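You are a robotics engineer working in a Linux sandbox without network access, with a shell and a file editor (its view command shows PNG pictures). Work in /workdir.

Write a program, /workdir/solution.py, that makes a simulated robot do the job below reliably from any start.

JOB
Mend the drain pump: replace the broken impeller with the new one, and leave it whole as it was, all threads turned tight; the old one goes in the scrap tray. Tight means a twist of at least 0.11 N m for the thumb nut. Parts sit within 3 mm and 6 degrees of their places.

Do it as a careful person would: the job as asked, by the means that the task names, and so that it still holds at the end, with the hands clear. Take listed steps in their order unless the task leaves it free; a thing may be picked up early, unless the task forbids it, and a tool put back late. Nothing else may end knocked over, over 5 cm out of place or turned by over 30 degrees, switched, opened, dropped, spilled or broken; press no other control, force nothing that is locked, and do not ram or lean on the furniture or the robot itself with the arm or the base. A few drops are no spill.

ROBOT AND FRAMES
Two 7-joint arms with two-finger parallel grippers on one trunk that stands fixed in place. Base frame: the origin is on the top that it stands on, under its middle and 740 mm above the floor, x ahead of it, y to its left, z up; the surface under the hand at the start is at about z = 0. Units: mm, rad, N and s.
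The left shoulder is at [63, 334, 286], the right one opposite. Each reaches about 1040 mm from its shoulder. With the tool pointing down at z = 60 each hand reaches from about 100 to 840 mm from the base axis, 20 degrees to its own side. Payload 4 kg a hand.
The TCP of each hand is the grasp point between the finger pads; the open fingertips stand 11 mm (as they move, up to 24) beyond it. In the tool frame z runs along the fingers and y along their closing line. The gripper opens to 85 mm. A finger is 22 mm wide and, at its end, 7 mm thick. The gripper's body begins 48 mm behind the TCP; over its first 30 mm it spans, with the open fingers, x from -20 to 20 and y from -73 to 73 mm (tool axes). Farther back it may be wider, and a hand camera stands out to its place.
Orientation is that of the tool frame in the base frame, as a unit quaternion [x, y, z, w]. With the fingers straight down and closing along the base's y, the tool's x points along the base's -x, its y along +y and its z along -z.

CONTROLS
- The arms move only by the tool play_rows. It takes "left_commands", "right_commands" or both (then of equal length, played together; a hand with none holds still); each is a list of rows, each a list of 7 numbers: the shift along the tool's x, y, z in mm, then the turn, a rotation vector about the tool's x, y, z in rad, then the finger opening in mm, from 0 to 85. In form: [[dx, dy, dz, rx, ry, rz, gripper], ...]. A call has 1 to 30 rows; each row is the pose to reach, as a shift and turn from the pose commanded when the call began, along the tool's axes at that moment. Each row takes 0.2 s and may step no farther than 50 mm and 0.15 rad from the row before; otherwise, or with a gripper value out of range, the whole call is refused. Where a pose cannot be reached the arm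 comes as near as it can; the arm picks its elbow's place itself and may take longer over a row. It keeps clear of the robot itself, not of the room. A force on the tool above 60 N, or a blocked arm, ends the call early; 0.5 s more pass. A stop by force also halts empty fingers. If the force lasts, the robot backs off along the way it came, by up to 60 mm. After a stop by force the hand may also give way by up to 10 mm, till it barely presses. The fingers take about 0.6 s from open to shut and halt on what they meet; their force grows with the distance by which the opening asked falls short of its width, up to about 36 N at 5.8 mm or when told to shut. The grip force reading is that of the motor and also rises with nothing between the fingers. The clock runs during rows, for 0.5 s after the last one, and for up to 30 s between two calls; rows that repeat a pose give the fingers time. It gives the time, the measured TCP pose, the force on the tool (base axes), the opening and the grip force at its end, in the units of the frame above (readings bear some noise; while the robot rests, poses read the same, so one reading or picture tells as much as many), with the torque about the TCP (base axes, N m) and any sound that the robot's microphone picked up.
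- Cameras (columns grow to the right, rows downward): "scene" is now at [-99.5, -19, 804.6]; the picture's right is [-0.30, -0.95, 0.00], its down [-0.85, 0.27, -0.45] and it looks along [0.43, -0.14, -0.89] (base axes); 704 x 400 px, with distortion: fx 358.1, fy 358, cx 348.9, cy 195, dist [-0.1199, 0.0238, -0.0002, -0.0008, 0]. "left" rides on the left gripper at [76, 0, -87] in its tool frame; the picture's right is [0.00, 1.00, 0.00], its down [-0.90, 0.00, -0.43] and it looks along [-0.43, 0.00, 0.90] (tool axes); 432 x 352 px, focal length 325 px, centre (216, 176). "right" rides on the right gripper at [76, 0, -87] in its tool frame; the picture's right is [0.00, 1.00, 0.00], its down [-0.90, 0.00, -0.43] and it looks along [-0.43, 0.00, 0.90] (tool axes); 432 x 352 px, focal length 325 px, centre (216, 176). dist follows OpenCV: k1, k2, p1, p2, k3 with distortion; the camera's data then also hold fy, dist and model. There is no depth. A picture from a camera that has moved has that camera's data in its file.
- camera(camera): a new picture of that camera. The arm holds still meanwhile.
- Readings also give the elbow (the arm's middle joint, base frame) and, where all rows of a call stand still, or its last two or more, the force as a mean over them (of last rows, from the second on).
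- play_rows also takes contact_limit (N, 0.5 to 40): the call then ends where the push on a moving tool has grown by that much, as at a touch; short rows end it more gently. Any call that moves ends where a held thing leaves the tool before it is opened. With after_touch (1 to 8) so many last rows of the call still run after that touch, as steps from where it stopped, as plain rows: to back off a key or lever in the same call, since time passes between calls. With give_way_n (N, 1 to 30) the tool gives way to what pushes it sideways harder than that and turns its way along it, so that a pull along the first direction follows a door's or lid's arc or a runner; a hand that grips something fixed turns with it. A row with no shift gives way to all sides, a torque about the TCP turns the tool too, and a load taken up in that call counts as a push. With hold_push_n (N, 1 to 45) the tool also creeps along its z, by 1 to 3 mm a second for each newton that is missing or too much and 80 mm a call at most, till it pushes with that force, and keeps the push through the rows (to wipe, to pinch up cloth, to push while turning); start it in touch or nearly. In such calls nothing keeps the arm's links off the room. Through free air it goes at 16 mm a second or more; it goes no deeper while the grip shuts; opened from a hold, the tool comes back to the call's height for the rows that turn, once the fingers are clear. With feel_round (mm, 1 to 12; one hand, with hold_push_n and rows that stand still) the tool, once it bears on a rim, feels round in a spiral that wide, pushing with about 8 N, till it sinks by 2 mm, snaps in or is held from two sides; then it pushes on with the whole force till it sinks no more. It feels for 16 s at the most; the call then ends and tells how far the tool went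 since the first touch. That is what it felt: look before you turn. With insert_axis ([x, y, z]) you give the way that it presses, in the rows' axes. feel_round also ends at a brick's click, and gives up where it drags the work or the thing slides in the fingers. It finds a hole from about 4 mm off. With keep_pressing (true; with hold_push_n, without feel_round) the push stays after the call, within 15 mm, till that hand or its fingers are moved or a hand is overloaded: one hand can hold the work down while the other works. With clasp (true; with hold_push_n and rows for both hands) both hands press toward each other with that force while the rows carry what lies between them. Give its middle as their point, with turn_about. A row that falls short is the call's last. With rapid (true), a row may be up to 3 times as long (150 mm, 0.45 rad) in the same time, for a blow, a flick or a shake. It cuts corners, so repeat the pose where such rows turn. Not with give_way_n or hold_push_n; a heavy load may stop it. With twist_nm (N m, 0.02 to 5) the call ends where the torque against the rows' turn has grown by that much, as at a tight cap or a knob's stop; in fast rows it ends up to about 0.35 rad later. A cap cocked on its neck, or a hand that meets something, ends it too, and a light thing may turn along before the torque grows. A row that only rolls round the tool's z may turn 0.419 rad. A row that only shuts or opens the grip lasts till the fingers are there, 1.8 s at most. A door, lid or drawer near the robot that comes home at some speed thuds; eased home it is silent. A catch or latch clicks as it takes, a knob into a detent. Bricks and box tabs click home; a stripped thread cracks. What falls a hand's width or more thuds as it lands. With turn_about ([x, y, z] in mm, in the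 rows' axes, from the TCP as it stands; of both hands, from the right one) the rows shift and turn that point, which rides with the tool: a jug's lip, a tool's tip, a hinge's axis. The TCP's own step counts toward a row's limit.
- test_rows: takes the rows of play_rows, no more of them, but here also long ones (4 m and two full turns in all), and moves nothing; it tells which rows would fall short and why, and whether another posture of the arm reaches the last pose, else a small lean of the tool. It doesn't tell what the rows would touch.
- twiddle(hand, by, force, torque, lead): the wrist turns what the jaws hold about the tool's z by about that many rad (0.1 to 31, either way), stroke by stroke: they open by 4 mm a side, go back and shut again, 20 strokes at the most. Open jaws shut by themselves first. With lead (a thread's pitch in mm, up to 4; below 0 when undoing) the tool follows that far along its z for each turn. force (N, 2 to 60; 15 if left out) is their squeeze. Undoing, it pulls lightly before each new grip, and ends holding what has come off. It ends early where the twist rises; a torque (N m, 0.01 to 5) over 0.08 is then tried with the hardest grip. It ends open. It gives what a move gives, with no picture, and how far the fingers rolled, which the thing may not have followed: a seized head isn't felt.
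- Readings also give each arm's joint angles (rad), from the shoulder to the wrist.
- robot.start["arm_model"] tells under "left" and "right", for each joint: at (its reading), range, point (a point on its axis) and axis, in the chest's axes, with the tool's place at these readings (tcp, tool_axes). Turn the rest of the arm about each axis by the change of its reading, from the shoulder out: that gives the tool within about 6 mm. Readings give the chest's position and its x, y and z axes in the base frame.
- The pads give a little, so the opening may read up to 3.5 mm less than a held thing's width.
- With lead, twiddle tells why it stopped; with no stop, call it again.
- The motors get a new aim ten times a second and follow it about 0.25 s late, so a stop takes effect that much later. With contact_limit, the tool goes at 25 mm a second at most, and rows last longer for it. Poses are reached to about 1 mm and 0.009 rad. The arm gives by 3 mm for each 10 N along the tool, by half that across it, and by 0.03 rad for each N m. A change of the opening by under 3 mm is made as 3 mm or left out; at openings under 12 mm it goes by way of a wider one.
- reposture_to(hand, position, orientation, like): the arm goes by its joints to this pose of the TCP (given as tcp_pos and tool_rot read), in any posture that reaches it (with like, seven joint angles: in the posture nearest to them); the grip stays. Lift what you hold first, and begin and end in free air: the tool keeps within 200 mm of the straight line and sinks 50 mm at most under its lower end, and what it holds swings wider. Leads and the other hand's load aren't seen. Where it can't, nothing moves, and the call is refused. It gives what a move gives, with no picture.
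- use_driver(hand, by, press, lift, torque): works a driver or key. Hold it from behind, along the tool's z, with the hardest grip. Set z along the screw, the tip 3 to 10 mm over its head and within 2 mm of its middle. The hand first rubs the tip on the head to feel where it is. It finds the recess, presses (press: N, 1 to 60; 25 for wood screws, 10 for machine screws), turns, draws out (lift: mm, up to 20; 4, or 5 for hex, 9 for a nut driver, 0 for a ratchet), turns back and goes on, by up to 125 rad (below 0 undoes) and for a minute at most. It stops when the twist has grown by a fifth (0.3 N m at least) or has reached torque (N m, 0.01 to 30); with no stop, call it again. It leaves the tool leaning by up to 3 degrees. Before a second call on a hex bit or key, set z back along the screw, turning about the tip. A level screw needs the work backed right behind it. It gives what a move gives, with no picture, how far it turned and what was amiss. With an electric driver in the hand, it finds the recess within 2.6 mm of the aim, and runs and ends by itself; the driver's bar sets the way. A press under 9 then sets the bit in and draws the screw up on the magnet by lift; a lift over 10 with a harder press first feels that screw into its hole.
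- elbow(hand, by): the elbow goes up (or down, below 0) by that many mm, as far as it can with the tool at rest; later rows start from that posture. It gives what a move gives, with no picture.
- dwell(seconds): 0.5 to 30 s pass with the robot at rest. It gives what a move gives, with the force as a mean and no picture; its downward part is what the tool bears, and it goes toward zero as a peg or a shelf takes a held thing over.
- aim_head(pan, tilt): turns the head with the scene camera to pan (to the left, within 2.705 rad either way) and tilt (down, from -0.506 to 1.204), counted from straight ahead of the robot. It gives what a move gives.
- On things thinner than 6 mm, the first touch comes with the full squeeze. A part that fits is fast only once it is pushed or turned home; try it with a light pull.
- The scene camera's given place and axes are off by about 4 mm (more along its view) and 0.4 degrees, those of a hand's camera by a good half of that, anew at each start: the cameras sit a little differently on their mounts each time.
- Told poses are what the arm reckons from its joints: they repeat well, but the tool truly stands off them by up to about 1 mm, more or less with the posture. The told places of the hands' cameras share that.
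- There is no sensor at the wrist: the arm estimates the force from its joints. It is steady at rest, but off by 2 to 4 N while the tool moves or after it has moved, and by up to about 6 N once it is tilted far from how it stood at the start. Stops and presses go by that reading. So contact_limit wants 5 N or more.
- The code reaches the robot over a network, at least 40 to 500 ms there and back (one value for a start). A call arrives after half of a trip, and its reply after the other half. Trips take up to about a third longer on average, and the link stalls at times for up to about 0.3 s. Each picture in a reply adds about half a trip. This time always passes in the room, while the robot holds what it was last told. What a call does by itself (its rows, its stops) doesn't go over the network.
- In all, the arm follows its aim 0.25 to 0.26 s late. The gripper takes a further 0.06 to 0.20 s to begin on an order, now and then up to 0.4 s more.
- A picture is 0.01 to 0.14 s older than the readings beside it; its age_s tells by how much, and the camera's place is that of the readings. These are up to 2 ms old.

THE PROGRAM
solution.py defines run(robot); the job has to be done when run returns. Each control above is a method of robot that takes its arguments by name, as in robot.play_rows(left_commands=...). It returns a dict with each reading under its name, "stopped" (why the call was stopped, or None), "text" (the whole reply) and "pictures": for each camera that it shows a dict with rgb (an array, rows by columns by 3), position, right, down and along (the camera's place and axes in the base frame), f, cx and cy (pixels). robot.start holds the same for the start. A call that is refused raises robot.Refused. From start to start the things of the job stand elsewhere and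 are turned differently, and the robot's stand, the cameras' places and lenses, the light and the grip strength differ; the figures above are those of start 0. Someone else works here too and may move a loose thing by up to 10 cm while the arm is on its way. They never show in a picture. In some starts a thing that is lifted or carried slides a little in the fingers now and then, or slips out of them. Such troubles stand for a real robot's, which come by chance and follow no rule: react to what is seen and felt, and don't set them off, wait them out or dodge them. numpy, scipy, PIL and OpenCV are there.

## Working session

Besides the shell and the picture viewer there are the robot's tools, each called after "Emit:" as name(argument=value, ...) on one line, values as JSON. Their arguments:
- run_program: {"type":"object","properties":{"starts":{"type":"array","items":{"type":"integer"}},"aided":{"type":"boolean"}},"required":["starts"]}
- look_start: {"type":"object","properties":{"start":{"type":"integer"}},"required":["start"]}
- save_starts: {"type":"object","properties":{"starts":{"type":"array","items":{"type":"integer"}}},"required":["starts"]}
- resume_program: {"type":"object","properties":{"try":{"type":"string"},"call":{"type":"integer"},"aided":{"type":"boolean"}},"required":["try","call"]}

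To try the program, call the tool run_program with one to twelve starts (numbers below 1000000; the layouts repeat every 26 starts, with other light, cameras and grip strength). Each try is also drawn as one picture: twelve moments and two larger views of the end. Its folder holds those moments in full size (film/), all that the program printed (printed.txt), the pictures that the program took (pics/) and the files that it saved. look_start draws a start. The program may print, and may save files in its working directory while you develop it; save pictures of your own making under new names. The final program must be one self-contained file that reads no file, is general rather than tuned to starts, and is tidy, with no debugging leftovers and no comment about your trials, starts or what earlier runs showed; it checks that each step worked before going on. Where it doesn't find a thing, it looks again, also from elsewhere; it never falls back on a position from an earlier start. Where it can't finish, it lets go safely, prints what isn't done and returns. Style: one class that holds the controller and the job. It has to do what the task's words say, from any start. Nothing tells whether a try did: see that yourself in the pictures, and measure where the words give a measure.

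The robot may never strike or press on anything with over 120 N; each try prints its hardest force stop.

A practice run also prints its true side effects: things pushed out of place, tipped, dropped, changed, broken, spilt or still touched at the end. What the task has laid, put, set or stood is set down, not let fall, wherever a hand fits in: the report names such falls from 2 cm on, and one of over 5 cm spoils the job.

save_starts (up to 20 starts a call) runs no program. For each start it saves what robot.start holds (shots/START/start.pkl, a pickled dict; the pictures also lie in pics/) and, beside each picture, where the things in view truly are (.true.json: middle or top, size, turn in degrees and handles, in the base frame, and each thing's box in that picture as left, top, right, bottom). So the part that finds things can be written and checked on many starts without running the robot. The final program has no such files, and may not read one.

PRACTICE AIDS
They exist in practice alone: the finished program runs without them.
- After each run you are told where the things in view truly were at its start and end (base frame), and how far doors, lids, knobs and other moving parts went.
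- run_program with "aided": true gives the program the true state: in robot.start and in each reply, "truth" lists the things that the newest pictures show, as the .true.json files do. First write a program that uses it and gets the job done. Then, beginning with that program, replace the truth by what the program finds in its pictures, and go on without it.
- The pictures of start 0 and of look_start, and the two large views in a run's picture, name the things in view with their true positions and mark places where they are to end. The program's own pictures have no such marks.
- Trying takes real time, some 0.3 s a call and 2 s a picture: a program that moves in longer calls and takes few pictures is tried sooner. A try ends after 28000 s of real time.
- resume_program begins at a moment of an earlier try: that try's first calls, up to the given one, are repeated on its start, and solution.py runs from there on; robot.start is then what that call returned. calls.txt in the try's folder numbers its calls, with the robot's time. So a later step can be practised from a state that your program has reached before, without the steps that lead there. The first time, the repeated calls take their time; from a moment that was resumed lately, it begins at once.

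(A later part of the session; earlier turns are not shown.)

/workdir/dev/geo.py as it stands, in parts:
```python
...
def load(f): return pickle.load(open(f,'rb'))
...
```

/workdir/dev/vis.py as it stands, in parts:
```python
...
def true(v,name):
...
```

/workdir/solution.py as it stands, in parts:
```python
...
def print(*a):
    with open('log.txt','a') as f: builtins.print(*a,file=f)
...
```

```bash
cd /workdir; cat dev/lib.py; cat dev/kin.py; cat dev/lay.py; cat dev/lg.sh; cat dev/mont.py; ls runs; cat solution.py | head -150
```

```text
import numpy as np, cv2, pickle, time
from scipy.spatial.transform import Rotation as Rot
np.set_printoptions(suppress=True,precision=2,linewidth=200)
def down(yaw):
    c,s=np.cos(yaw),np.sin(yaw)
    return np.array([[-c,-s,0],[-s,c,0],[0,0,-1.]])
D=lambda d: down(np.radians(d))
def tr(rep,*names):
    for o in rep.get('truth') or []:
        if o['name'] in names: print('   T',o['name'],o.get('centre'),o.get('size'),o['yaw'],o.get('tilt'),o.get('foot_top_z'))
class B:
    def __init__(s, robot):
        s.r=robot; s.last=robot.start; s.t0=time.time()
        s.cmd={h:s.meas(h) for h in('left','right')}
        s.grip={h:min(85,s.last[h+'_gripper_width']) if s.last[h+'_gripper_force']<10 else 0 for h in('left','right')}
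    def meas(s,h):
        return np.array(s.last[h+'_tcp_pos'],float), Rot.from_quat(s.last[h+'_tool_rot']).as_matrix()
    def take(s,rep):
        s.last=rep
        return rep
    def show(s,h,tag=''):
        r=s.last
        p,R=s.meas(h)
        print(tag,'t',r['time'],'real %.0f'%(time.time()-s.t0),'p',p,'d',p-s.cmd[h][0],'yaw %.1f'%np.degrees(np.arctan2(-R[1,0],-R[0,0])),'F',r[h+'_force'],'M',r[h+'_moment'],'w',r[h+'_gripper_width'],r[h+'_gripper_force'],'q7',r[h+'_joint angles'][6],r['stopped'] or '', [l for l in r['text'].split('\n') if not l.startswith(('left_','right_','time','chest','head','stopped')) and 'joints allow' not in l])
    def play(s,h,poses,**kw):
        while poses:
            part,poses=poses[:30],poses[30:]
            a,A=s.cmd[h]
            rows=[]; prev=np.zeros(3)
            for q,Q,g in part:
                rv=Rot.from_matrix(A.T@Q).as_rotvec()
                n=np.linalg.norm(rv)
                if n>1e-6:
                    rv=min((rv*(1+k*2*np.pi/n) for k in(-2,-1,0,1,2)),key=lambda v:np.linalg.norm(v-prev))
                prev=rv
                rows.append(list(map(float,[*(A.T@(q-a)),*rv,g])))
            s.take(s.r.play_rows(**{h+'_commands':rows},**kw))
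            s.grip[h]=part[-1][2]
            s.cmd[h]=part[-1][:2]
            if s.last['stopped'] or 'hold_push_n' in kw or 'give_way_n' in kw:
                s.cmd[h]=s.meas(h); break
        return s.last
    def move(s,h,p=None,R=None,g=None,step=40,astep=0.14,hold=0,**kw):
        p0,R0=s.cmd[h]
        p=p0 if p is None else np.array(p,float); R=R0 if R is None else R
        g=s.grip[h] if g is None else g
        rv=Rot.from_matrix(R0.T@R).as_rotvec()
        n=int(max(1,np.ceil(np.linalg.norm(p-p0)/step),np.ceil(np.linalg.norm(rv)/astep)))
        return s.play(h,[(p0+(p-p0)*k/n,R0@Rot.from_rotvec(rv*k/n).as_matrix(),g) for k in range(1,n+1)]+[(p,R,g)]*hold,**kw)
    def z(s,h,z,**kw):
        return s.move(h,[*s.cmd[h][0][:2],z],**kw)
    def roll(s,h,by,dz=0,g=None,astep=0.41,**kw):
        p0,R0=s.cmd[h]; g=s.grip[h] if g is None else g
        n=int(np.ceil(abs(by)/astep))
        return s.play(h,[(p0+[0,0,dz*k/n],R0@Rot.from_rotvec([0,0,by*k/n]).as_matrix(),g) for k in range(1,n+1)],**kw)
    def pic(s,cam,name):
        rep=s.r.camera(camera=cam)
        p=rep['pictures'][cam]
        pickle.dump(dict(p,truth=rep.get('truth'),read={k:v for k,v in rep.items() if k not in('pictures','truth')}),open(f'{name}.pkl','wb'))
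        cv2.imwrite(f'{name}.png',p['rgb'][...,::-1])
        return rep
    def look(s,h,target,R,dist):
        along=R@np.array([-0.43,0,0.903]); cam=np.array(target)-along*dist
        s.move(h,cam-R@np.array([76,0,-87.]),R)
def get(rep,name,near=None):
    c=[o for o in rep['truth'] if o['name']==name and 'centre' in o]
    if near is not None: c.sort(key=lambda o:np.linalg.norm(np.array(o['centre'][:2])-near))
    return c[0]
def fk(m,q,chest):
    R=np.eye(3); t=np.zeros(3); pts=[]; axs=[]
    for i in range(7):
        p=np.array(m['point'][i]); a=np.array(m['axis'][i]); a=a/np.linalg.norm(a)
        pts.append(R@p+t+chest); axs.append(R@a)
        Q=Rot.from_rotvec(a*(q[i]-m['at'][i])).as_matrix()
        t=R@(p-Q@p)+t; R=R@Q
    return np.array(pts),np.array(axs),R@np.array(m['tcp'])+t+chest,R@np.array(m['tool_axes']).T
def joints(b,h,q,n=1):
    m=b.r.start['arm_model'][h]; q0=np.array(b.last[h+'_joint angles'])
    for k in range(1,n+1):
        qq=q0+(np.array(q)-q0)*k/n
        _,_,p,R=fk(m,qq,np.array([0,0,285.7]))
        b.take(b.r.reposture_to(hand=h,position=list(map(float,p)),orientation=list(map(float,Rot.from_matrix(R).as_quat())),like=list(map(float,qq))))
        b.cmd[h]=b.meas(h)
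def test(b,h,poses):
    a,A=b.cmd[h]; rows=[]; prev=np.zeros(3)
    for q,Q,g in poses:
        rv=Rot.from_matrix(A.T@Q).as_rotvec(); n=np.linalg.norm(rv)
        if n>1e-6: rv=min((rv*(1+k*2*np.pi/n) for k in(-2,-1,0,1,2)),key=lambda v:np.linalg.norm(v-prev))
        prev=rv
        rows.append(list(map(float,[*(A.T@(q-a)),*rv,g])))
    return b.r.test_rows(**{h+'_commands':rows})['text']
def park(b,c):
    W,H=('left','right') if c[1]<-1 else ('right','left')
    sg=1 if H=='left' else -1
    d=np.arctan2(c[1]-330*sg,c[0]-60)
    q=np.array(b.last[H+'_joint angles'])
    joints(b,H,[q[0],-0.2,0,1.0,0,1.2,q[6]],2)
    joints(b,H,[-sg*d,-0.55,0,0.8,0,1.2,q[6]],2)
    return W,H
import builtins
def print(*a):
    with open('log.txt','a') as f: builtins.print(*a,file=f)
def lean(yaw,az,th):
    "tool down at yaw, its wrist leant by th toward az (degrees)"
    az,th=np.radians([az,th])
    return Rot.from_rotvec(th*np.array([-np.sin(az),np.cos(az),0])).as_matrix()@D(yaw)
def ik(h,p,R):
    sg=1 if h=='left' else -1
    w=np.array(p)-309.5*R[:,2]-[60,330*sg,285.7]; az=np.arctan2(w[1],w[0]); r=np.hypot(*w[:2]); d=np.linalg.norm(w)
    L1,L2=420.8,314.3
    q4=np.pi-np.arccos((L1**2+L2**2-d*d)/(2*L1*L2)); q2=np.arctan2(r,w[2])-np.arccos((L1**2+d*d-L2**2)/(2*L1*d))
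    M=Rot.from_euler('ZY',[az,q2+q4]).as_matrix().T@R@np.diag([-1,-1,1.])
    a,b_,c=Rot.from_matrix(M).as_euler('ZYZ')
    return np.array([-sg*az,q2,0,q4,sg*a,b_,sg*c])
def rowsfor(b,h,poses):
    a,A=b.cmd[h]; rows=[]; prev=np.zeros(3)
    for q,Q,g in poses:
        rv=Rot.from_matrix(A.T@Q).as_rotvec(); n=np.linalg.norm(rv)
        if n>1e-6: rv=min((rv*(1+k*2*np.pi/n) for k in(-2,-1,0,1,2)),key=lambda v:np.linalg.norm(v-prev))
        prev=rv
        rows.append(list(map(float,[*(A.T@(np.array(q)-a)),*rv,g])))
    return rows
def repost(b,h,p,R,n=2):
    joints(b,h,ik(h,p,R),n); b.move(h,p,R)
def fk2(h,q):
    sg=1 if h=='left' else -1
    R=Rot.from_euler('ZY',[-sg*q[0],q[1]]).as_matrix(); p=np.array([60,330*sg,285.7])+420.8*R[:,2]
    R=R@Rot.from_euler('ZY',[sg*q[2],q[3]]).as_matrix(); p=p+314.3*R[:,2]
    R=R@Rot.from_euler('ZYZ',[sg*q[4],q[5],sg*q[6]]).as_matrix()@np.diag([-1,-1,1.])
    return p+309.5*R[:,2],R
def joints(b,h,q,n=1):
    q0=np.array(b.last[h+'_joint angles'])
    for k in range(1,n+1):
        qq=q0+(np.array(q)-q0)*k/n
        p,R=fk2(h,qq)
        b.take(b.r.reposture_to(hand=h,position=list(map(float,p)),orientation=list(map(float,Rot.from_matrix(R).as_quat())),like=list(map(float,qq))))
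        b.cmd[h]=b.meas(h)
import numpy as np, pickle, json
from scipy.spatial.transform import Rotation as Rot
def fk(m,q,chest):
    R=np.eye(3); t=np.zeros(3); pts=[]; axs=[]
    for i in range(7):
        p=np.array(m['point'][i]); a=np.array(m['axis'][i]); a=a/np.linalg.norm(a)
        pts.append(R@p+t+chest); axs.append(R@a)
        Q=Rot.from_rotvec(a*(q[i]-m['at'][i])).as_matrix()
        t=R@(p-Q@p)+t; R=R@Q
    return np.array(pts),np.array(axs),R@np.array(m['tcp'])+t+chest,R@np.array(m['tool_axes']).T
if __name__=='__main__':
    for s in (0,1,13):
        d=pickle.load(open(f'shots/{s}/start.pkl','rb'))
        for h in('left','right'):
            m=d['arm_model'][h]
            P,A,t,R=fk(m,np.zeros(7),np.array(d['chest position']))
            print(h);print(np.round(np.c_[P,A],2));print(np.round(t,1),np.round(R,3))
            break
    np.set_printoptions(suppress=True)
    for s in range(26):
        d=pickle.load(open(f'shots/{s}/start.pkl','rb'))
        print(s,d['left_joint angles'],d['right_joint angles'],d['left_tool_rot'],d['right_tool_rot'],d['pictures']['scene']['position'],round(d['pictures']['scene']['f']),d['pictures']['left']['f'],d['pictures']['right']['f'])
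import json,numpy as np,glob,pickle
def truth(s):
    T={}
    for c in ('scene','left','right'):
        for o in json.load(open(f'/workdir/shots/{s}/pics/000_{c}.true.json'))['things']:
            if ('centre' in o or 'top' in o):
                o.setdefault('centre',o.get('top'))
                if all(o['centre']!=q['centre'] for q in T.setdefault(o['name'],[])): T[o['name']].append(o)
    return T
if __name__=='__main__':
  for s in range(26):
    T=truth(s); g=lambda n:(np.array(T[n][0]['centre'][:2]),T[n][0]['yaw']) if T.get(n) else (np.array([np.nan]*2),np.nan)
    p,a=g('pump chamber'); a=a+90
    W=np.array([60,330.]) if p[1]<-1 else np.array([60,-330.]); H=W*[1,-1]
    d=lambda x:'(%4.0f,%4.0f) W%3.0f H%3.0f'%(*x,np.linalg.norm(x-W),np.linalg.norm(x-H))
    print('%2d'%s,'pump',d(p),'a%5.0f'%a,'| imp',d(g('new impeller')[0]),'| tray',d(g('scrap tray')[0]),'%4.0f'%g('scrap tray')[1],'| leaf',g('leaflet')[0],g('leaflet')[1])
#!/bin/bash
sed -E 's/ \[\]$//; s/\[(41.0, 41.0, 21.0|150.0, 122.0, 109.0|21.0, 21.0, 16.0|110.0, 120.0, 28.0|110.0, 90.0, 36.0)\] //; s/ real [0-9]+//; s/\.0([],])/\1/g; s/stopped in row [0-9]+ \(right hand\): //; s/; the commanded pose now.*//' "$1" | cut -c1-330
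import sys, cv2, numpy as np, os
def mont(files,out,cols=4,k=1.0):
    ims=[]
    for f in files:
        im=cv2.imread(f) if isinstance(f,str) else f[1]
        name=f if isinstance(f,str) else f[0]
        if k!=1: im=cv2.resize(im,None,fx=k,fy=k,interpolation=cv2.INTER_CUBIC if k>1 else cv2.INTER_AREA)
        im=im.copy()
        cv2.putText(im,'/'.join(name.split('/')[-2:])[:-4] if name.endswith('.png') else name,(3,12),0,0.42,(0,255,255),1); ims.append(im)
    h=max(i.shape[0] for i in ims); w=max(i.shape[1] for i in ims)
    ims=[cv2.copyMakeBorder(i,0,h-i.shape[0],0,w-i.shape[1],0) for i in ims]
    while len(ims)%cols: ims.append(np.zeros_like(ims[0]))
    cv2.imwrite(out,np.vstack([np.hstack(ims[i:i+cols]) for i in range(0,len(ims),cols)]))
if __name__=='__main__':
    mont(sys.argv[4:],sys.argv[1],int(sys.argv[2]),float(sys.argv[3]))
003_start0
004_start0
005_start0
005_start26
006_start26
007_start0
007_start1
007_start10
007_start11
007_start12
007_start13
007_start17
007_start2
007_start20
007_start3
007_start7
007_start8
008_start0
008_start8
009_start111
009_start137
009_start33
009_start59
009_start7
009_start85
010_start33
010_start59
010_start7
010_start85
011_start7
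012_start7
013_start7
014_start7
015_start7
016_start7
017_start7
import numpy as np, cv2, pickle, time
from scipy.spatial.transform import Rotation as Rot
np.set_printoptions(suppress=True,precision=2,linewidth=200)
def down(yaw):
    c,s=np.cos(yaw),np.sin(yaw)
    return np.array([[-c,-s,0],[-s,c,0],[0,0,-1.]])
D=lambda d: down(np.radians(d))
def tr(rep,*names):
    for o in rep.get('truth') or []:
        if o['name'] in names: print('   T',o['name'],o.get('centre'),o.get('size'),o['yaw'],o.get('tilt'),o.get('foot_top_z'))
class B:
    def __init__(s, robot):
        s.r=robot; s.last=robot.start; s.t0=time.time()
        s.cmd={h:s.meas(h) for h in('left','right')}
        s.grip={h:min(85,s.last[h+'_gripper_width']) if s.last[h+'_gripper_force']<10 else 0 for h in('left','right')}
    def meas(s,h):
        return np.array(s.last[h+'_tcp_pos'],float), Rot.from_quat(s.last[h+'_tool_rot']).as_matrix()
    def take(s,rep):
        s.last=rep
        return rep
    def show(s,h,tag=''):
        r=s.last
        p,R=s.meas(h)
        print(tag,'t',r['time'],'real %.0f'%(time.time()-s.t0),'p',p,'d',p-s.cmd[h][0],'yaw %.1f'%np.degrees(np.arctan2(-R[1,0],-R[0,0])),'F',r[h+'_force'],'M',r[h+'_moment'],'w',r[h+'_gripper_width'],r[h+'_gripper_force'],'q7',r[h+'_joint angles'][6],r['stopped'] or '', [l for l in r['text'].split('\n') if not l.startswith(('left_','right_','time','chest','head','stopped')) and 'joints allow' not in l])
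    def play(s,h,poses,**kw):
        while poses:
            part,poses=poses[:30],poses[30:]
            a,A=s.cmd[h]
            rows=[]; prev=np.zeros(3)
            for q,Q,g in part:
                rv=Rot.from_matrix(A.T@Q).as_rotvec()
                n=np.linalg.norm(rv)
                if n>1e-6:
                    rv=min((rv*(1+k*2*np.pi/n) for k in(-2,-1,0,1,2)),key=lambda v:np.linalg.norm(v-prev))
                prev=rv
                rows.append(list(map(float,[*(A.T@(q-a)),*rv,g])))
            s.take(s.r.play_rows(**{h+'_commands':rows},**kw))
            s.grip[h]=part[-1][2]
            s.cmd[h]=part[-1][:2]
            if s.last['stopped'] or 'hold_push_n' in kw or 'give_way_n' in kw:
                s.cmd[h]=s.meas(h); break
        return s.last
    def move(s,h,p=None,R=None,g=None,step=40,astep=0.14,hold=0,**kw):
        p0,R0=s.cmd[h]
        p=p0 if p is None else np.array(p,float); R=R0 if R is None else R
        g=s.grip[h] if g is None else g
        rv=Rot.from_matrix(R0.T@R).as_rotvec()
        n=int(max(1,np.ceil(np.linalg.norm(p-p0)/step),np.ceil(np.linalg.norm(rv)/astep)))
        return s.play(h,[(p0+(p-p0)*k/n,R0@Rot.from_rotvec(rv*k/n).as_matrix(),g) for k in range(1,n+1)]+[(p,R,g)]*hold,**kw)
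    def z(s,h,z,**kw):
        return s.move(h,[*s.cmd[h][0][:2],z],**kw)
    def roll(s,h,by,dz=0,g=None,astep=0.41,**kw):
        p0,R0=s.cmd[h]; g=s.grip[h] if g is None else g
        n=int(np.ceil(abs(by)/astep))
        return s.play(h,[(p0+[0,0,dz*k/n],R0@Rot.from_rotvec([0,0,by*k/n]).as_matrix(),g) for k in range(1,n+1)],**kw)
    def pic(s,cam,name):
        rep=s.r.camera(camera=cam)
        p=rep['pictures'][cam]
        pickle.dump(dict(p,truth=rep.get('truth'),read={k:v for k,v in rep.items() if k not in('pictures','truth')}),open(f'{name}.pkl','wb'))
        cv2.imwrite(f'{name}.png',p['rgb'][...,::-1])
        return rep
    def look(s,h,target,R,dist):
        along=R@np.array([-0.43,0,0.903]); cam=np.array(target)-along*dist
        s.move(h,cam-R@np.array([76,0,-87.]),R)
def get(rep,name,near=None):
    c=[o for o in rep['truth'] if o['name']==name and 'centre' in o]
    if near is not None: c.sort(key=lambda o:np.linalg.norm(np.array(o['centre'][:2])-near))
    return c[0]
def fk(m,q,chest):
    R=np.eye(3); t=np.zeros(3); pts=[]; axs=[]
    for i in range(7):
        p=np.array(m['point'][i]); a=np.array(m['axis'][i]); a=a/np.linalg.norm(a)
        pts.append(R@p+t+chest); axs.append(R@a)
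        Q=Rot.from_rotvec(a*(q[i]-m['at'][i])).as_matrix()
        t=R@(p-Q@p)+t; R=R@Q
    return np.array(pts),np.array(axs),R@np.array(m['tcp'])+t+chest,R@np.array(m['tool_axes']).T
def joints(b,h,q,n=1):
    m=b.r.start['arm_model'][h]; q0=np.array(b.last[h+'_joint angles'])
    for k in range(1,n+1):
        qq=q0+(np.array(q)-q0)*k/n
        _,_,p,R=fk(m,qq,np.array([0,0,285.7]))
        b.take(b.r.reposture_to(hand=h,position=list(map(float,p)),orientation=list(map(float,Rot.from_matrix(R).as_quat())),like=list(map(float,qq))))
        b.cmd[h]=b.meas(h)
def test(b,h,poses):
    a,A=b.cmd[h]; rows=[]; prev=np.zeros(3)
    for q,Q,g in poses:
        rv=Rot.from_matrix(A.T@Q).as_rotvec(); n=np.linalg.norm(rv)
        if n>1e-6: rv=min((rv*(1+k*2*np.pi/n) for k in(-2,-1,0,1,2)),key=lambda v:np.linalg.norm(v-prev))
        prev=rv
        rows.append(list(map(float,[*(A.T@(q-a)),*rv,g])))
    return b.r.test_rows(**{h+'_commands':rows})['text']
def park(b,c):
    W,H=('left','right') if c[1]<-1 else ('right','left')
    sg=1 if H=='left' else -1
    d=np.arctan2(c[1]-330*sg,c[0]-60)
    q=np.array(b.last[H+'_joint angles'])
    joints(b,H,[q[0],-0.2,0,1.0,0,1.2,q[6]],2)
    joints(b,H,[-sg*d,-0.55,0,0.8,0,1.2,q[6]],2)
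    return W,H
import builtins
def print(*a):
    with open('log.txt','a') as f: builtins.print(*a,file=f)
def lean(yaw,az,th):
    "tool down at yaw, its wrist leant by th toward az (degrees)"
    az,th=np.radians([az,th])
    return Rot.from_rotvec(th*np.array([-np.sin(az),np.cos(az),0])).as_matrix()@D(yaw)
def ik(h,p,R):
    sg=1 if h=='left' else -1
    w=np.array(p)-309.5*R[:,2]-[60,330*sg,285.7]; az=np.arctan2(w[1],w[0]); r=np.hypot(*w[:2]); d=np.linalg.norm(w)
    L1,L2=420.8,314.3
    q4=np.pi-np.arccos((L1**2+L2**2-d*d)/(2*L1*L2)); q2=np.arctan2(r,w[2])-np.arccos((L1**2+d*d-L2**2)/(2*L1*d))
    M=Rot.from_euler('ZY',[az,q2+q4]).as_matrix().T@R@np.diag([-1,-1,1.])
    a,b_,c=Rot.from_matrix(M).as_euler('ZYZ')
    return np.array([-sg*az,q2,0,q4,sg*a,b_,sg*c])
def rowsfor(b,h,poses):
    a,A=b.cmd[h]; rows=[]; prev=np.zeros(3)
    for q,Q,g in poses:
        rv=Rot.from_matrix(A.T@Q).as_rotvec(); n=np.linalg.norm(rv)
        if n>1e-6: rv=min((rv*(1+k*2*np.pi/n) for k in(-2,-1,0,1,2)),key=lambda v:np.linalg.norm(v-prev))
        prev=rv
        rows.append(list(map(float,[*(A.T@(np.array(q)-a)),*rv,g])))
    return rows
def repost(b,h,p,R,n=2):
    joints(b,h,ik(h,p,R),n); b.move(h,p,R)
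def fk2(h,q):
    sg=1 if h=='left' else -1
    R=Rot.from_euler('ZY',[-sg*q[0],q[1]]).as_matrix(); p=np.array([60,330*sg,285.7])+420.8*R[:,2]
    R=R@Rot.from_euler('ZY',[sg*q[2],q[3]]).as_matrix(); p=p+314.3*R[:,2]
    R=R@Rot.from_euler('ZYZ',[sg*q[4],q[5],sg*q[6]]).as_matrix()@np.diag([-1,-1,1.])
    return p+309.5*R[:,2],R
def joints(b,h,q,n=1):
    q0=np.array(b.last[h+'_joint angles'])
    for k in range(1,n+1):
        qq=q0+(np.array(q)-q0)*k/n
        p,R=fk2(h,qq)
        b.take(b.r.reposture_to(hand=h,position=list(map(float,p)),orientation=list(map(float,Rot.from_matrix(R).as_quat())),like=list(map(float,qq))))
        b.cmd[h]=b.meas(h)
import re
ALL=('thumb nut','pump motor','inlet cover','pump chamber','broken impeller','new impeller')
class Stop(Exception): pass
def run(robot):
    try: job(robot)
    except Stop as e: print('STOP',e)
def job(robot):
    b=B(robot); c=np.array([166,-4.]); imp=np.array([22,151.]); tray=np.array([124,174.])
    h,H='right','left'; Y=-107; base=np.array([60,-330.]); zc=zk=40.2
    spots=[(300,-39),(301,21),(299,81)]; local=[(50,0),(-21,45),(-21,-45)]
    def first(t):
        m=re.search(r'fall short: row (\d+)',t); return int(m.group(1))-1 if m else None
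    def ok(tag,tol=8,stop=False):
```

View /workdir/dev/m0.png

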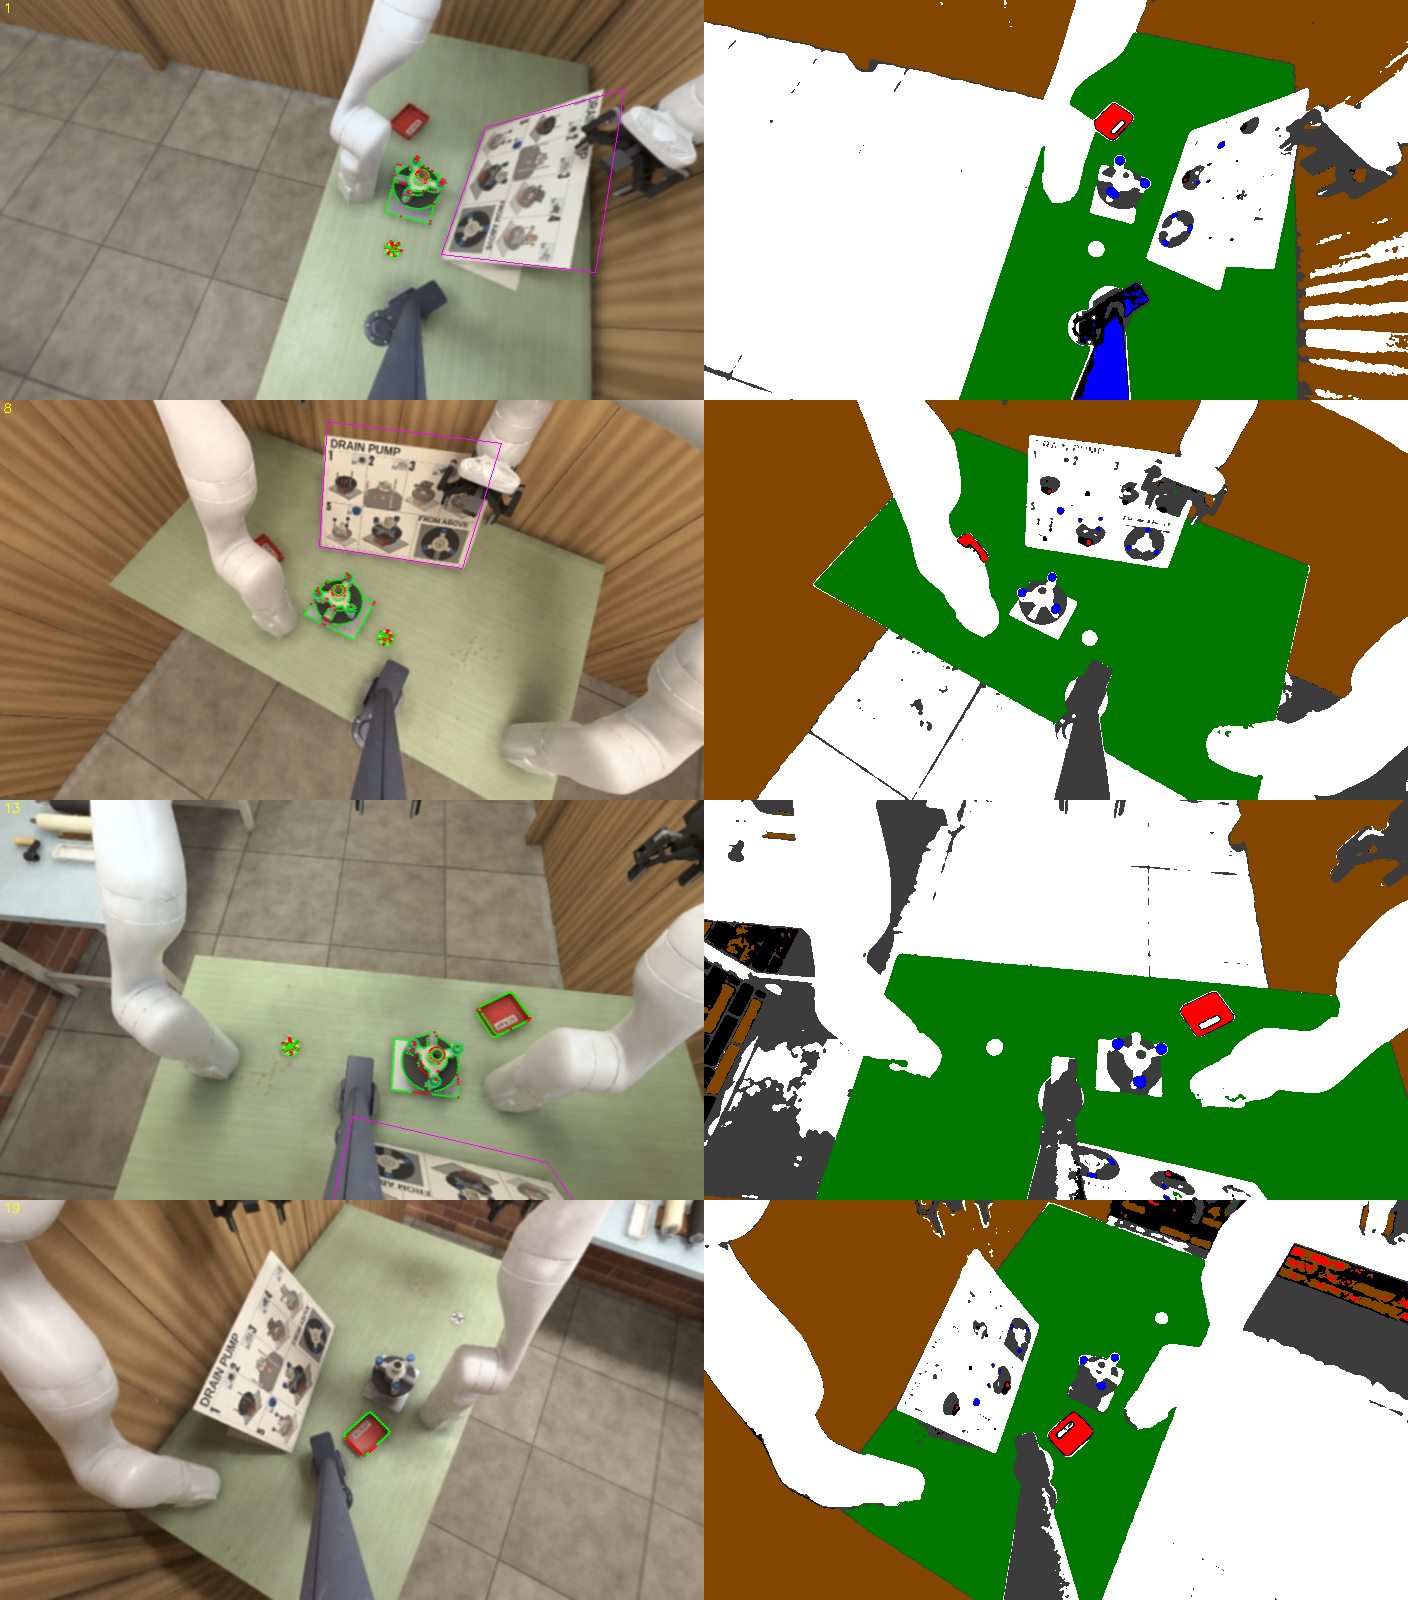

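```bash
cd /workdir; python dev/lay.py; sed -n 140,260p solution.py; python - <<'E'
import json
for s in (8,):
    for o in json.load(open(f'/workdir/shots/{s}/pics/000_scene.true.json'))['things']: print(o)
E
```

```text
 0 pump ( 160,-200) W539 H164 a    0 | imp ( 271, -99) W478 H313 | tray ( 183,  92) W268 H440  -98 | leaf [ 461. -259.] -94.0
 1 pump ( 184, 241) W584 H153 a  -45 | imp (  52, 138) W468 H192 | tray ( 303, 440) W807 H267 -161 | leaf [376. 100.] -144.0
 2 pump ( 184,-241) W584 H153 a   45 | imp ( 336,-411) W791 H288 | tray (  68,-115) W445 H215  -79 | leaf [398. -12.] -44.0
 3 pump ( 160,-100) W441 H251 a    0 | imp (   6,-242) W575 H103 | tray (   5, 134) W204 H467  -67 | leaf [ 415. -221.] -102.0
 4 pump ( 184, 241) W584 H153 a  -45 | imp (  81,  70) W401 H261 | tray ( 342, 353) W739 H283 -139 | leaf [327.  82.] -137.0
 5 pump ( 184,-241) W584 H153 a   45 | imp ( 343,-366) W751 H285 | tray (   6,-154) W487 H184  -11 | leaf [380. -75.] -31.0
 6 pump ( 184,-241) W584 H153 a   45 | imp ( 237,-364) W716 H180 | tray (  58,-126) W456 H204  138 | leaf [433. -79.] -47.0
 7 pump ( 160,   0) W345 H345 a    0 | imp (  22, 151) W482 H183 | tray ( 124, 174) W508 H169  -84 | leaf [502.  67.] -90.0
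 8 pump ( 160, 200) W539 H164 a    0 | imp ( 144,  55) W394 H288 | tray ( 206, 479) W822 H209 -112 | leaf [464. 173.] -73.0
 9 pump ( 160,-200) W539 H164 a    0 | imp ( 163,-325) W663 H103 | tray ( 181,  13) W339 H364  -63 | leaf [ 363. -311.] -89.0
10 pump ( 184, 241) W584 H153 a  -45 | imp (  -4, 156) W490 H185 | tray ( 199, 509) W850 H227 -136 | leaf [439.  32.] -143.0
11 pump ( 113, 170) W503 H169 a  -45 | imp (  -1, 209) W542 H136 | tray ( 298, 389) W757 H245 -107 | leaf [369.  75.] -147.0
12 pump ( 160,-200) W539 H164 a    0 | imp (  -1,-495) W827 H176 | tray ( 133,  17) W321 H355 -126 | leaf [ 352. -227.] -85.0
13 pump (  90,-150) W481 H182 a  180 | imp ( 104, 168) W168 H500 | tray ( 239,-333) W687 H179  122 | leaf [nan nan] nan
14 pump ( 184, 241) W584 H153 a  -45 | imp (  90,  85) W416 H247 | tray ( 270, 520) W876 H283 -166 | leaf [443.  89.] -143.0
15 pump ( 160,-100) W441 H251 a    0 | imp ( 195,-296) W640 H139 | tray (  20, 153) W181 H485 -126 | leaf [ 350. -215.] -86.0
16 pump ( 160,-100) W441 H251 a    0 | imp (  42,-148) W478 H183 | tray ( 105, 185) W152 H517  -69 | leaf [ 381. -217.] -80.0
17 pump ( 184, 241) W584 H153 a  -45 | imp (  92, 148) W479 H185 | tray ( 175, 451) W789 H167 -116 | leaf [428. 171.] -146.0
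18 pump ( 184, 241) W584 H153 a  -45 | imp (  33, 238) W569 H 96 | tray ( 240, 509) W858 H254 -100 | leaf [456. 148.] -123.0
19 pump ( 184,-241) W584 H153 a   45 | imp ( 337,-527) W901 H340 | tray (  59,-122) W452 H208  -65 | leaf [300.  56.] -33.0
20 pump (  90, 150) W481 H182 a  180 | imp ( 243, 328) W683 H183 | tray ( 172,-115) W242 H459  120 | leaf [nan nan] nan
21 pump ( 184, 241) W584 H153 a  -45 | imp ( 210,  92) W448 H281 | tray ( 341, 450) W829 H306 -151 | leaf [430.  72.] -137.0
22 pump ( 184, 241) W584 H153 a  -45 | imp (  48, 145) W475 H185 | tray ( 313, 385) W758 H259 -135 | leaf [459. 123.] -136.0
23 pump ( 184,-241) W584 H153 a   45 | imp ( 333,-306) W692 H274 | tray (  37,-143) W474 H188   -9 | leaf [275.  37.] -33.0
24 pump ( 184, 241) W584 H153 a  -45 | imp (  97, 150) W481 H184 | tray ( 348, 440) W822 H308 -134 | leaf [412.  79.] -130.0
25 pump ( 184, 241) W584 H153 a  -45 | imp (  -1, 109) W443 H229 | tray ( 273, 374) W736 H217 -113 | leaf [322.  70.] -144.0
class Stop(Exception): pass
def run(robot):
    try: job(robot)
    except Stop as e: print('STOP',e)
def job(robot):
    b=B(robot); c=np.array([166,-4.]); imp=np.array([22,151.]); tray=np.array([124,174.])
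    h,H='right','left'; Y=-107; base=np.array([60,-330.]); zc=zk=40.2
    spots=[(300,-39),(301,21),(299,81)]; local=[(50,0),(-21,45),(-21,-45)]
    def first(t):
        m=re.search(r'fall short: row (\d+)',t); return int(m.group(1))-1 if m else None
    def ok(tag,tol=8,stop=False):
        b.show(h,tag)
        if (b.last['stopped'] and not stop) or np.linalg.norm(b.meas(h)[0]-b.cmd[h][0])>tol:
            tr(b.pic(h,'fail'),*ALL); b.move(h,g=min(85,b.last[h+'_gripper_width']+12)); raise Stop(tag)
    def go(p=None,yaw=None,g=None):
        p0,R0=b.cmd[h]; p=p0 if p is None else np.array(p,float); g=b.grip[h] if g is None else g
        y0=np.arctan2(-R0[1,0],-R0[0,0]); a0=np.arctan2(*(p0[:2]-base)[::-1]); a1=np.arctan2(*(p[:2]-base)[::-1])
        ref=a0+np.pi+b.last[h+'_joint angles'][6]; y0+=2*np.pi*np.round((ref-y0)/2/np.pi)
        y1=y0 if yaw is None else a1+(np.radians(yaw)-a1)%(2*np.pi)
        n=int(max(1,np.ceil(np.linalg.norm(p-p0)/40),np.ceil(abs(y1-y0)/0.14)))
        b.play(h,[(p0+(p-p0)*k/n,down(y0+(y1-y0)*k/n),g) for k in range(1,n+1)]); 
        if not b.last['stopped'] and np.linalg.norm(b.meas(h)[0]-p)>2.5: b.show(h,'lag'); b.move(h,hold=1); b.show(h,'settled')
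        if b.last['stopped'] or np.linalg.norm(b.meas(h)[0]-p)>8: ok('go')
    def pump(tag):
        rep=b.pic(h,tag); m=get(rep,'pump motor'); tr(rep,'pump motor')
        return np.array(m['centre'][:2]),m['yaw']+90,rep
    def held(tag,name):
        rep=b.pic(h,tag); tr(rep,name); b.show(h,tag)
        if b.last[h+'_gripper_width']<5: raise Stop('lost '+tag)
        o=get(rep,name,b.meas(h)[0][:2]); return np.array(o['centre'][:2])-b.meas(h)[0][:2],o
    def stud(i,tag):
        c,a,rep=pump(tag); a=np.radians(a)
        return c+np.array([[np.cos(a),-np.sin(a)],[np.sin(a),np.cos(a)]])@local[i]
    b.grip[h]=30
    go([*c,125],181,g=54); b.z(h,88,step=4,contact_limit=8); ok('at vanes'); b.move(h,g=0); held('old_grip','broken impeller')
    b.roll(h,-0.6)
    for k in range(6):
        b.roll(h,1.2*(-1)**k,dz=3,astep=0.2); b.show(h,'pull'); tr(b.pic(h,f'pull{k}'),'broken impeller','pump motor')
    b.z(h,160); held('old_held','broken impeller')
    for i,y in enumerate((-70,70,0)):
        R=D(Y+y); go([*(c-R[:2,0]*-42),160],Y+y); c,a,rep=pump(f'bare{i}')
    def pick(name,xy,z,g,yaw=None):
        for k in range(3):
            go([*xy,190],yaw or 180,g=g); b.z(h,z+50); o=get(b.pic(h,'pre_'+name[:5]),name,xy)
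            if name!='thumb nut': yaw=o['yaw']+270
            f=lambda o: np.array(o['centre'][:2])-(14.3 if name=='inlet cover' else 0)*np.array([np.cos(np.radians(o['yaw']+90)),np.sin(np.radians(o['yaw']+90))])
            xy=f(o); go([*xy,z+50],yaw); b.z(h,z,step=10,contact_limit=8); o=get(b.pic(h,'at_'+name[:5]),name,xy); b.show(h,'at '+name)
            if np.linalg.norm(f(o)-xy)<3: break
            xy=f(o); b.z(h,190)
        b.move(h,g=0); b.z(h,175)
    def insert(name,tag,target,yaw,z0,z1):
        go([*target,170],yaw); b.z(h,z0); off,o=held(tag+'_over',name)
        if name=='inlet cover': off=off-14.3*np.array([np.cos(np.radians(o['yaw']+90)),np.sin(np.radians(o['yaw']+90))])
        if name in('inlet cover','pump chamber'): yaw+=a-(o['yaw']+90)
        go([*(target-off),z0],yaw); held(tag+'_over2',name)
        b.z(h,z1-3,step=3,contact_limit=6); b.show(h,tag+' touch'); held(tag+'_touch',name)
        if b.meas(h)[0][2]>z1+2 and name!='broken impeller':
            b.move(h,hold=2,hold_push_n=8,feel_round=4); b.show(h,tag+' feel'); held(tag+'_feel',name)
            b.z(h,z1-3,step=3,contact_limit=8); b.show(h,tag+' touch'); held(tag+'_touch2',name)
    insert('broken impeller','new',c,a+180,112,88)
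    for f in (8,15):
        b.move(h,hold=5,hold_push_n=f); b.show(h,f'new pressed {f}'); held(f'new_pressed{f}','broken impeller')
    b.move(h,g=54); b.z(h,150); c,a,rep=pump('new_on'); tr(rep,'broken impeller'); b.z(h,190)
    pick('pump chamber',np.array([370,-280.]),41,66)
    insert('pump chamber','ch',c,a+180,153,100)
    b.move(h,g=70); b.z(h,170); c,a,rep=pump('ch_on'); tr(rep,'pump chamber'); b.z(h,190)
    pick('inlet cover',np.array([290,-150.]),41,44)
    insert('inlet cover','cv',c,a+180,155,130)
    b.move(h,g=60); b.z(h,190); c,a,rep=pump('cv_on'); tr(rep,'inlet cover')
    for i in range(2):
        go([*c,190],Y,g=60); n=stud(i,f'stud{i}')
        pick('thumb nut',np.array(spots[i],float),29,36,Y-20)
        insert('thumb nut',f'nut{i}',n,Y,143,130)
        if i==0:
          for k in range(5):
            b.take(robot.twiddle(hand=h,by=12.0,force=20,lead=1.0,torque=0.16)); b.cmd[h]=b.meas(h); b.grip[h]=b.last[h+'_gripper_width']; b.show(h,'twiddle on')
            tr(b.pic(h,f'tw{i}_{k}'),'thumb nut','pump motor')
            if b.last['stopped']: break
        if i:
            b.move(h,g=28); go(yaw=Y); b.roll(h,-2.35)
            for k in range(11):
                b.move(h,g=19); b.roll(h,4.7,dz=-0.75,twist_nm=0.25); b.show(h,f'on {k}'); st=b.last['stopped']
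                if k>5 or st: tr(b.pic(h,f'on{k}'),'thumb nut','pump motor')
                if st: break
                b.move(h,g=28); b.roll(h,-4.7)
        b.move(h,g=34); b.z(h,190); tr(b.pic(h,f'done{i}'),'thumb nut','pump motor')
{'name': 'new impeller', 'centre': [144.0, 55.0, 11.0], 'size': [41.0, 41.0, 21.0], 'yaw': 129.0, 'tilt': 0, 'foot_top_z': [0.0, 21.0], 'box': [377, 230, 393, 246]}
{'name': 'pump chamber', 'centre': [160.0, 200.0, 76.0], 'size': [110.0, 120.0, 28.0], 'yaw': -90.0, 'tilt': 0, 'foot_top_z': [62.0, 90.0], 'box': [316, 182, 355, 221]}
{'name': 'inlet cover', 'centre': [174.0, 200.0, 108.0], 'size': [110.0, 90.0, 36.0], 'yaw': -90.0, 'tilt': 0, 'foot_top_z': [90.0, 126.0], 'box': [315, 180, 355, 215]}
{'name': 'thumb nut', 'centre': [210.0, 200.0, 104.0], 'size': [21.0, 21.0, 16.0], 'yaw': -90.0, 'tilt': 0, 'foot_top_z': [96.0, 112.0], 'box': [344, 173, 353, 182]}
{'name': 'thumb nut', 'centre': [139.0, 245.0, 104.0], 'size': [21.0, 21.0, 16.0], 'yaw': -90.0, 'tilt': 0, 'foot_top_z': [96.0, 112.0], 'box': [313, 188, 322, 198]}
{'name': 'thumb nut', 'centre': [139.0, 155.0, 104.0], 'size': [21.0, 21.0, 16.0], 'yaw': -90.0, 'tilt': 0, 'foot_top_z': [96.0, 112.0], 'box': [347, 204, 356, 214]}
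{'name': 'leaflet', 'centre': [464.0, 173.0, 133.0], 'size': [420.0, 193.0, 265.0], 'yaw': -73.0, 'tilt': 0, 'foot_top_z': [0.0, 265.0], 'box': [321, 40, 484, 169]}
{'name': 'pump motor', 'centre': [160.0, 200.0, 55.0], 'size': [150.0, 122.0, 109.0], 'yaw': -90.0, 'tilt': 0, 'foot_top_z': [0.0, 109.0], 'box': [305, 176, 375, 239]}
{'name': 'scrap tray', 'centre': [206.0, 479.0, 13.0], 'size': [100.0, 80.0, 26.0], 'yaw': -112.0, 'tilt': 0, 'foot_top_z': [0.0, 26.0], 'box': [254, 134, 284, 163]}
```

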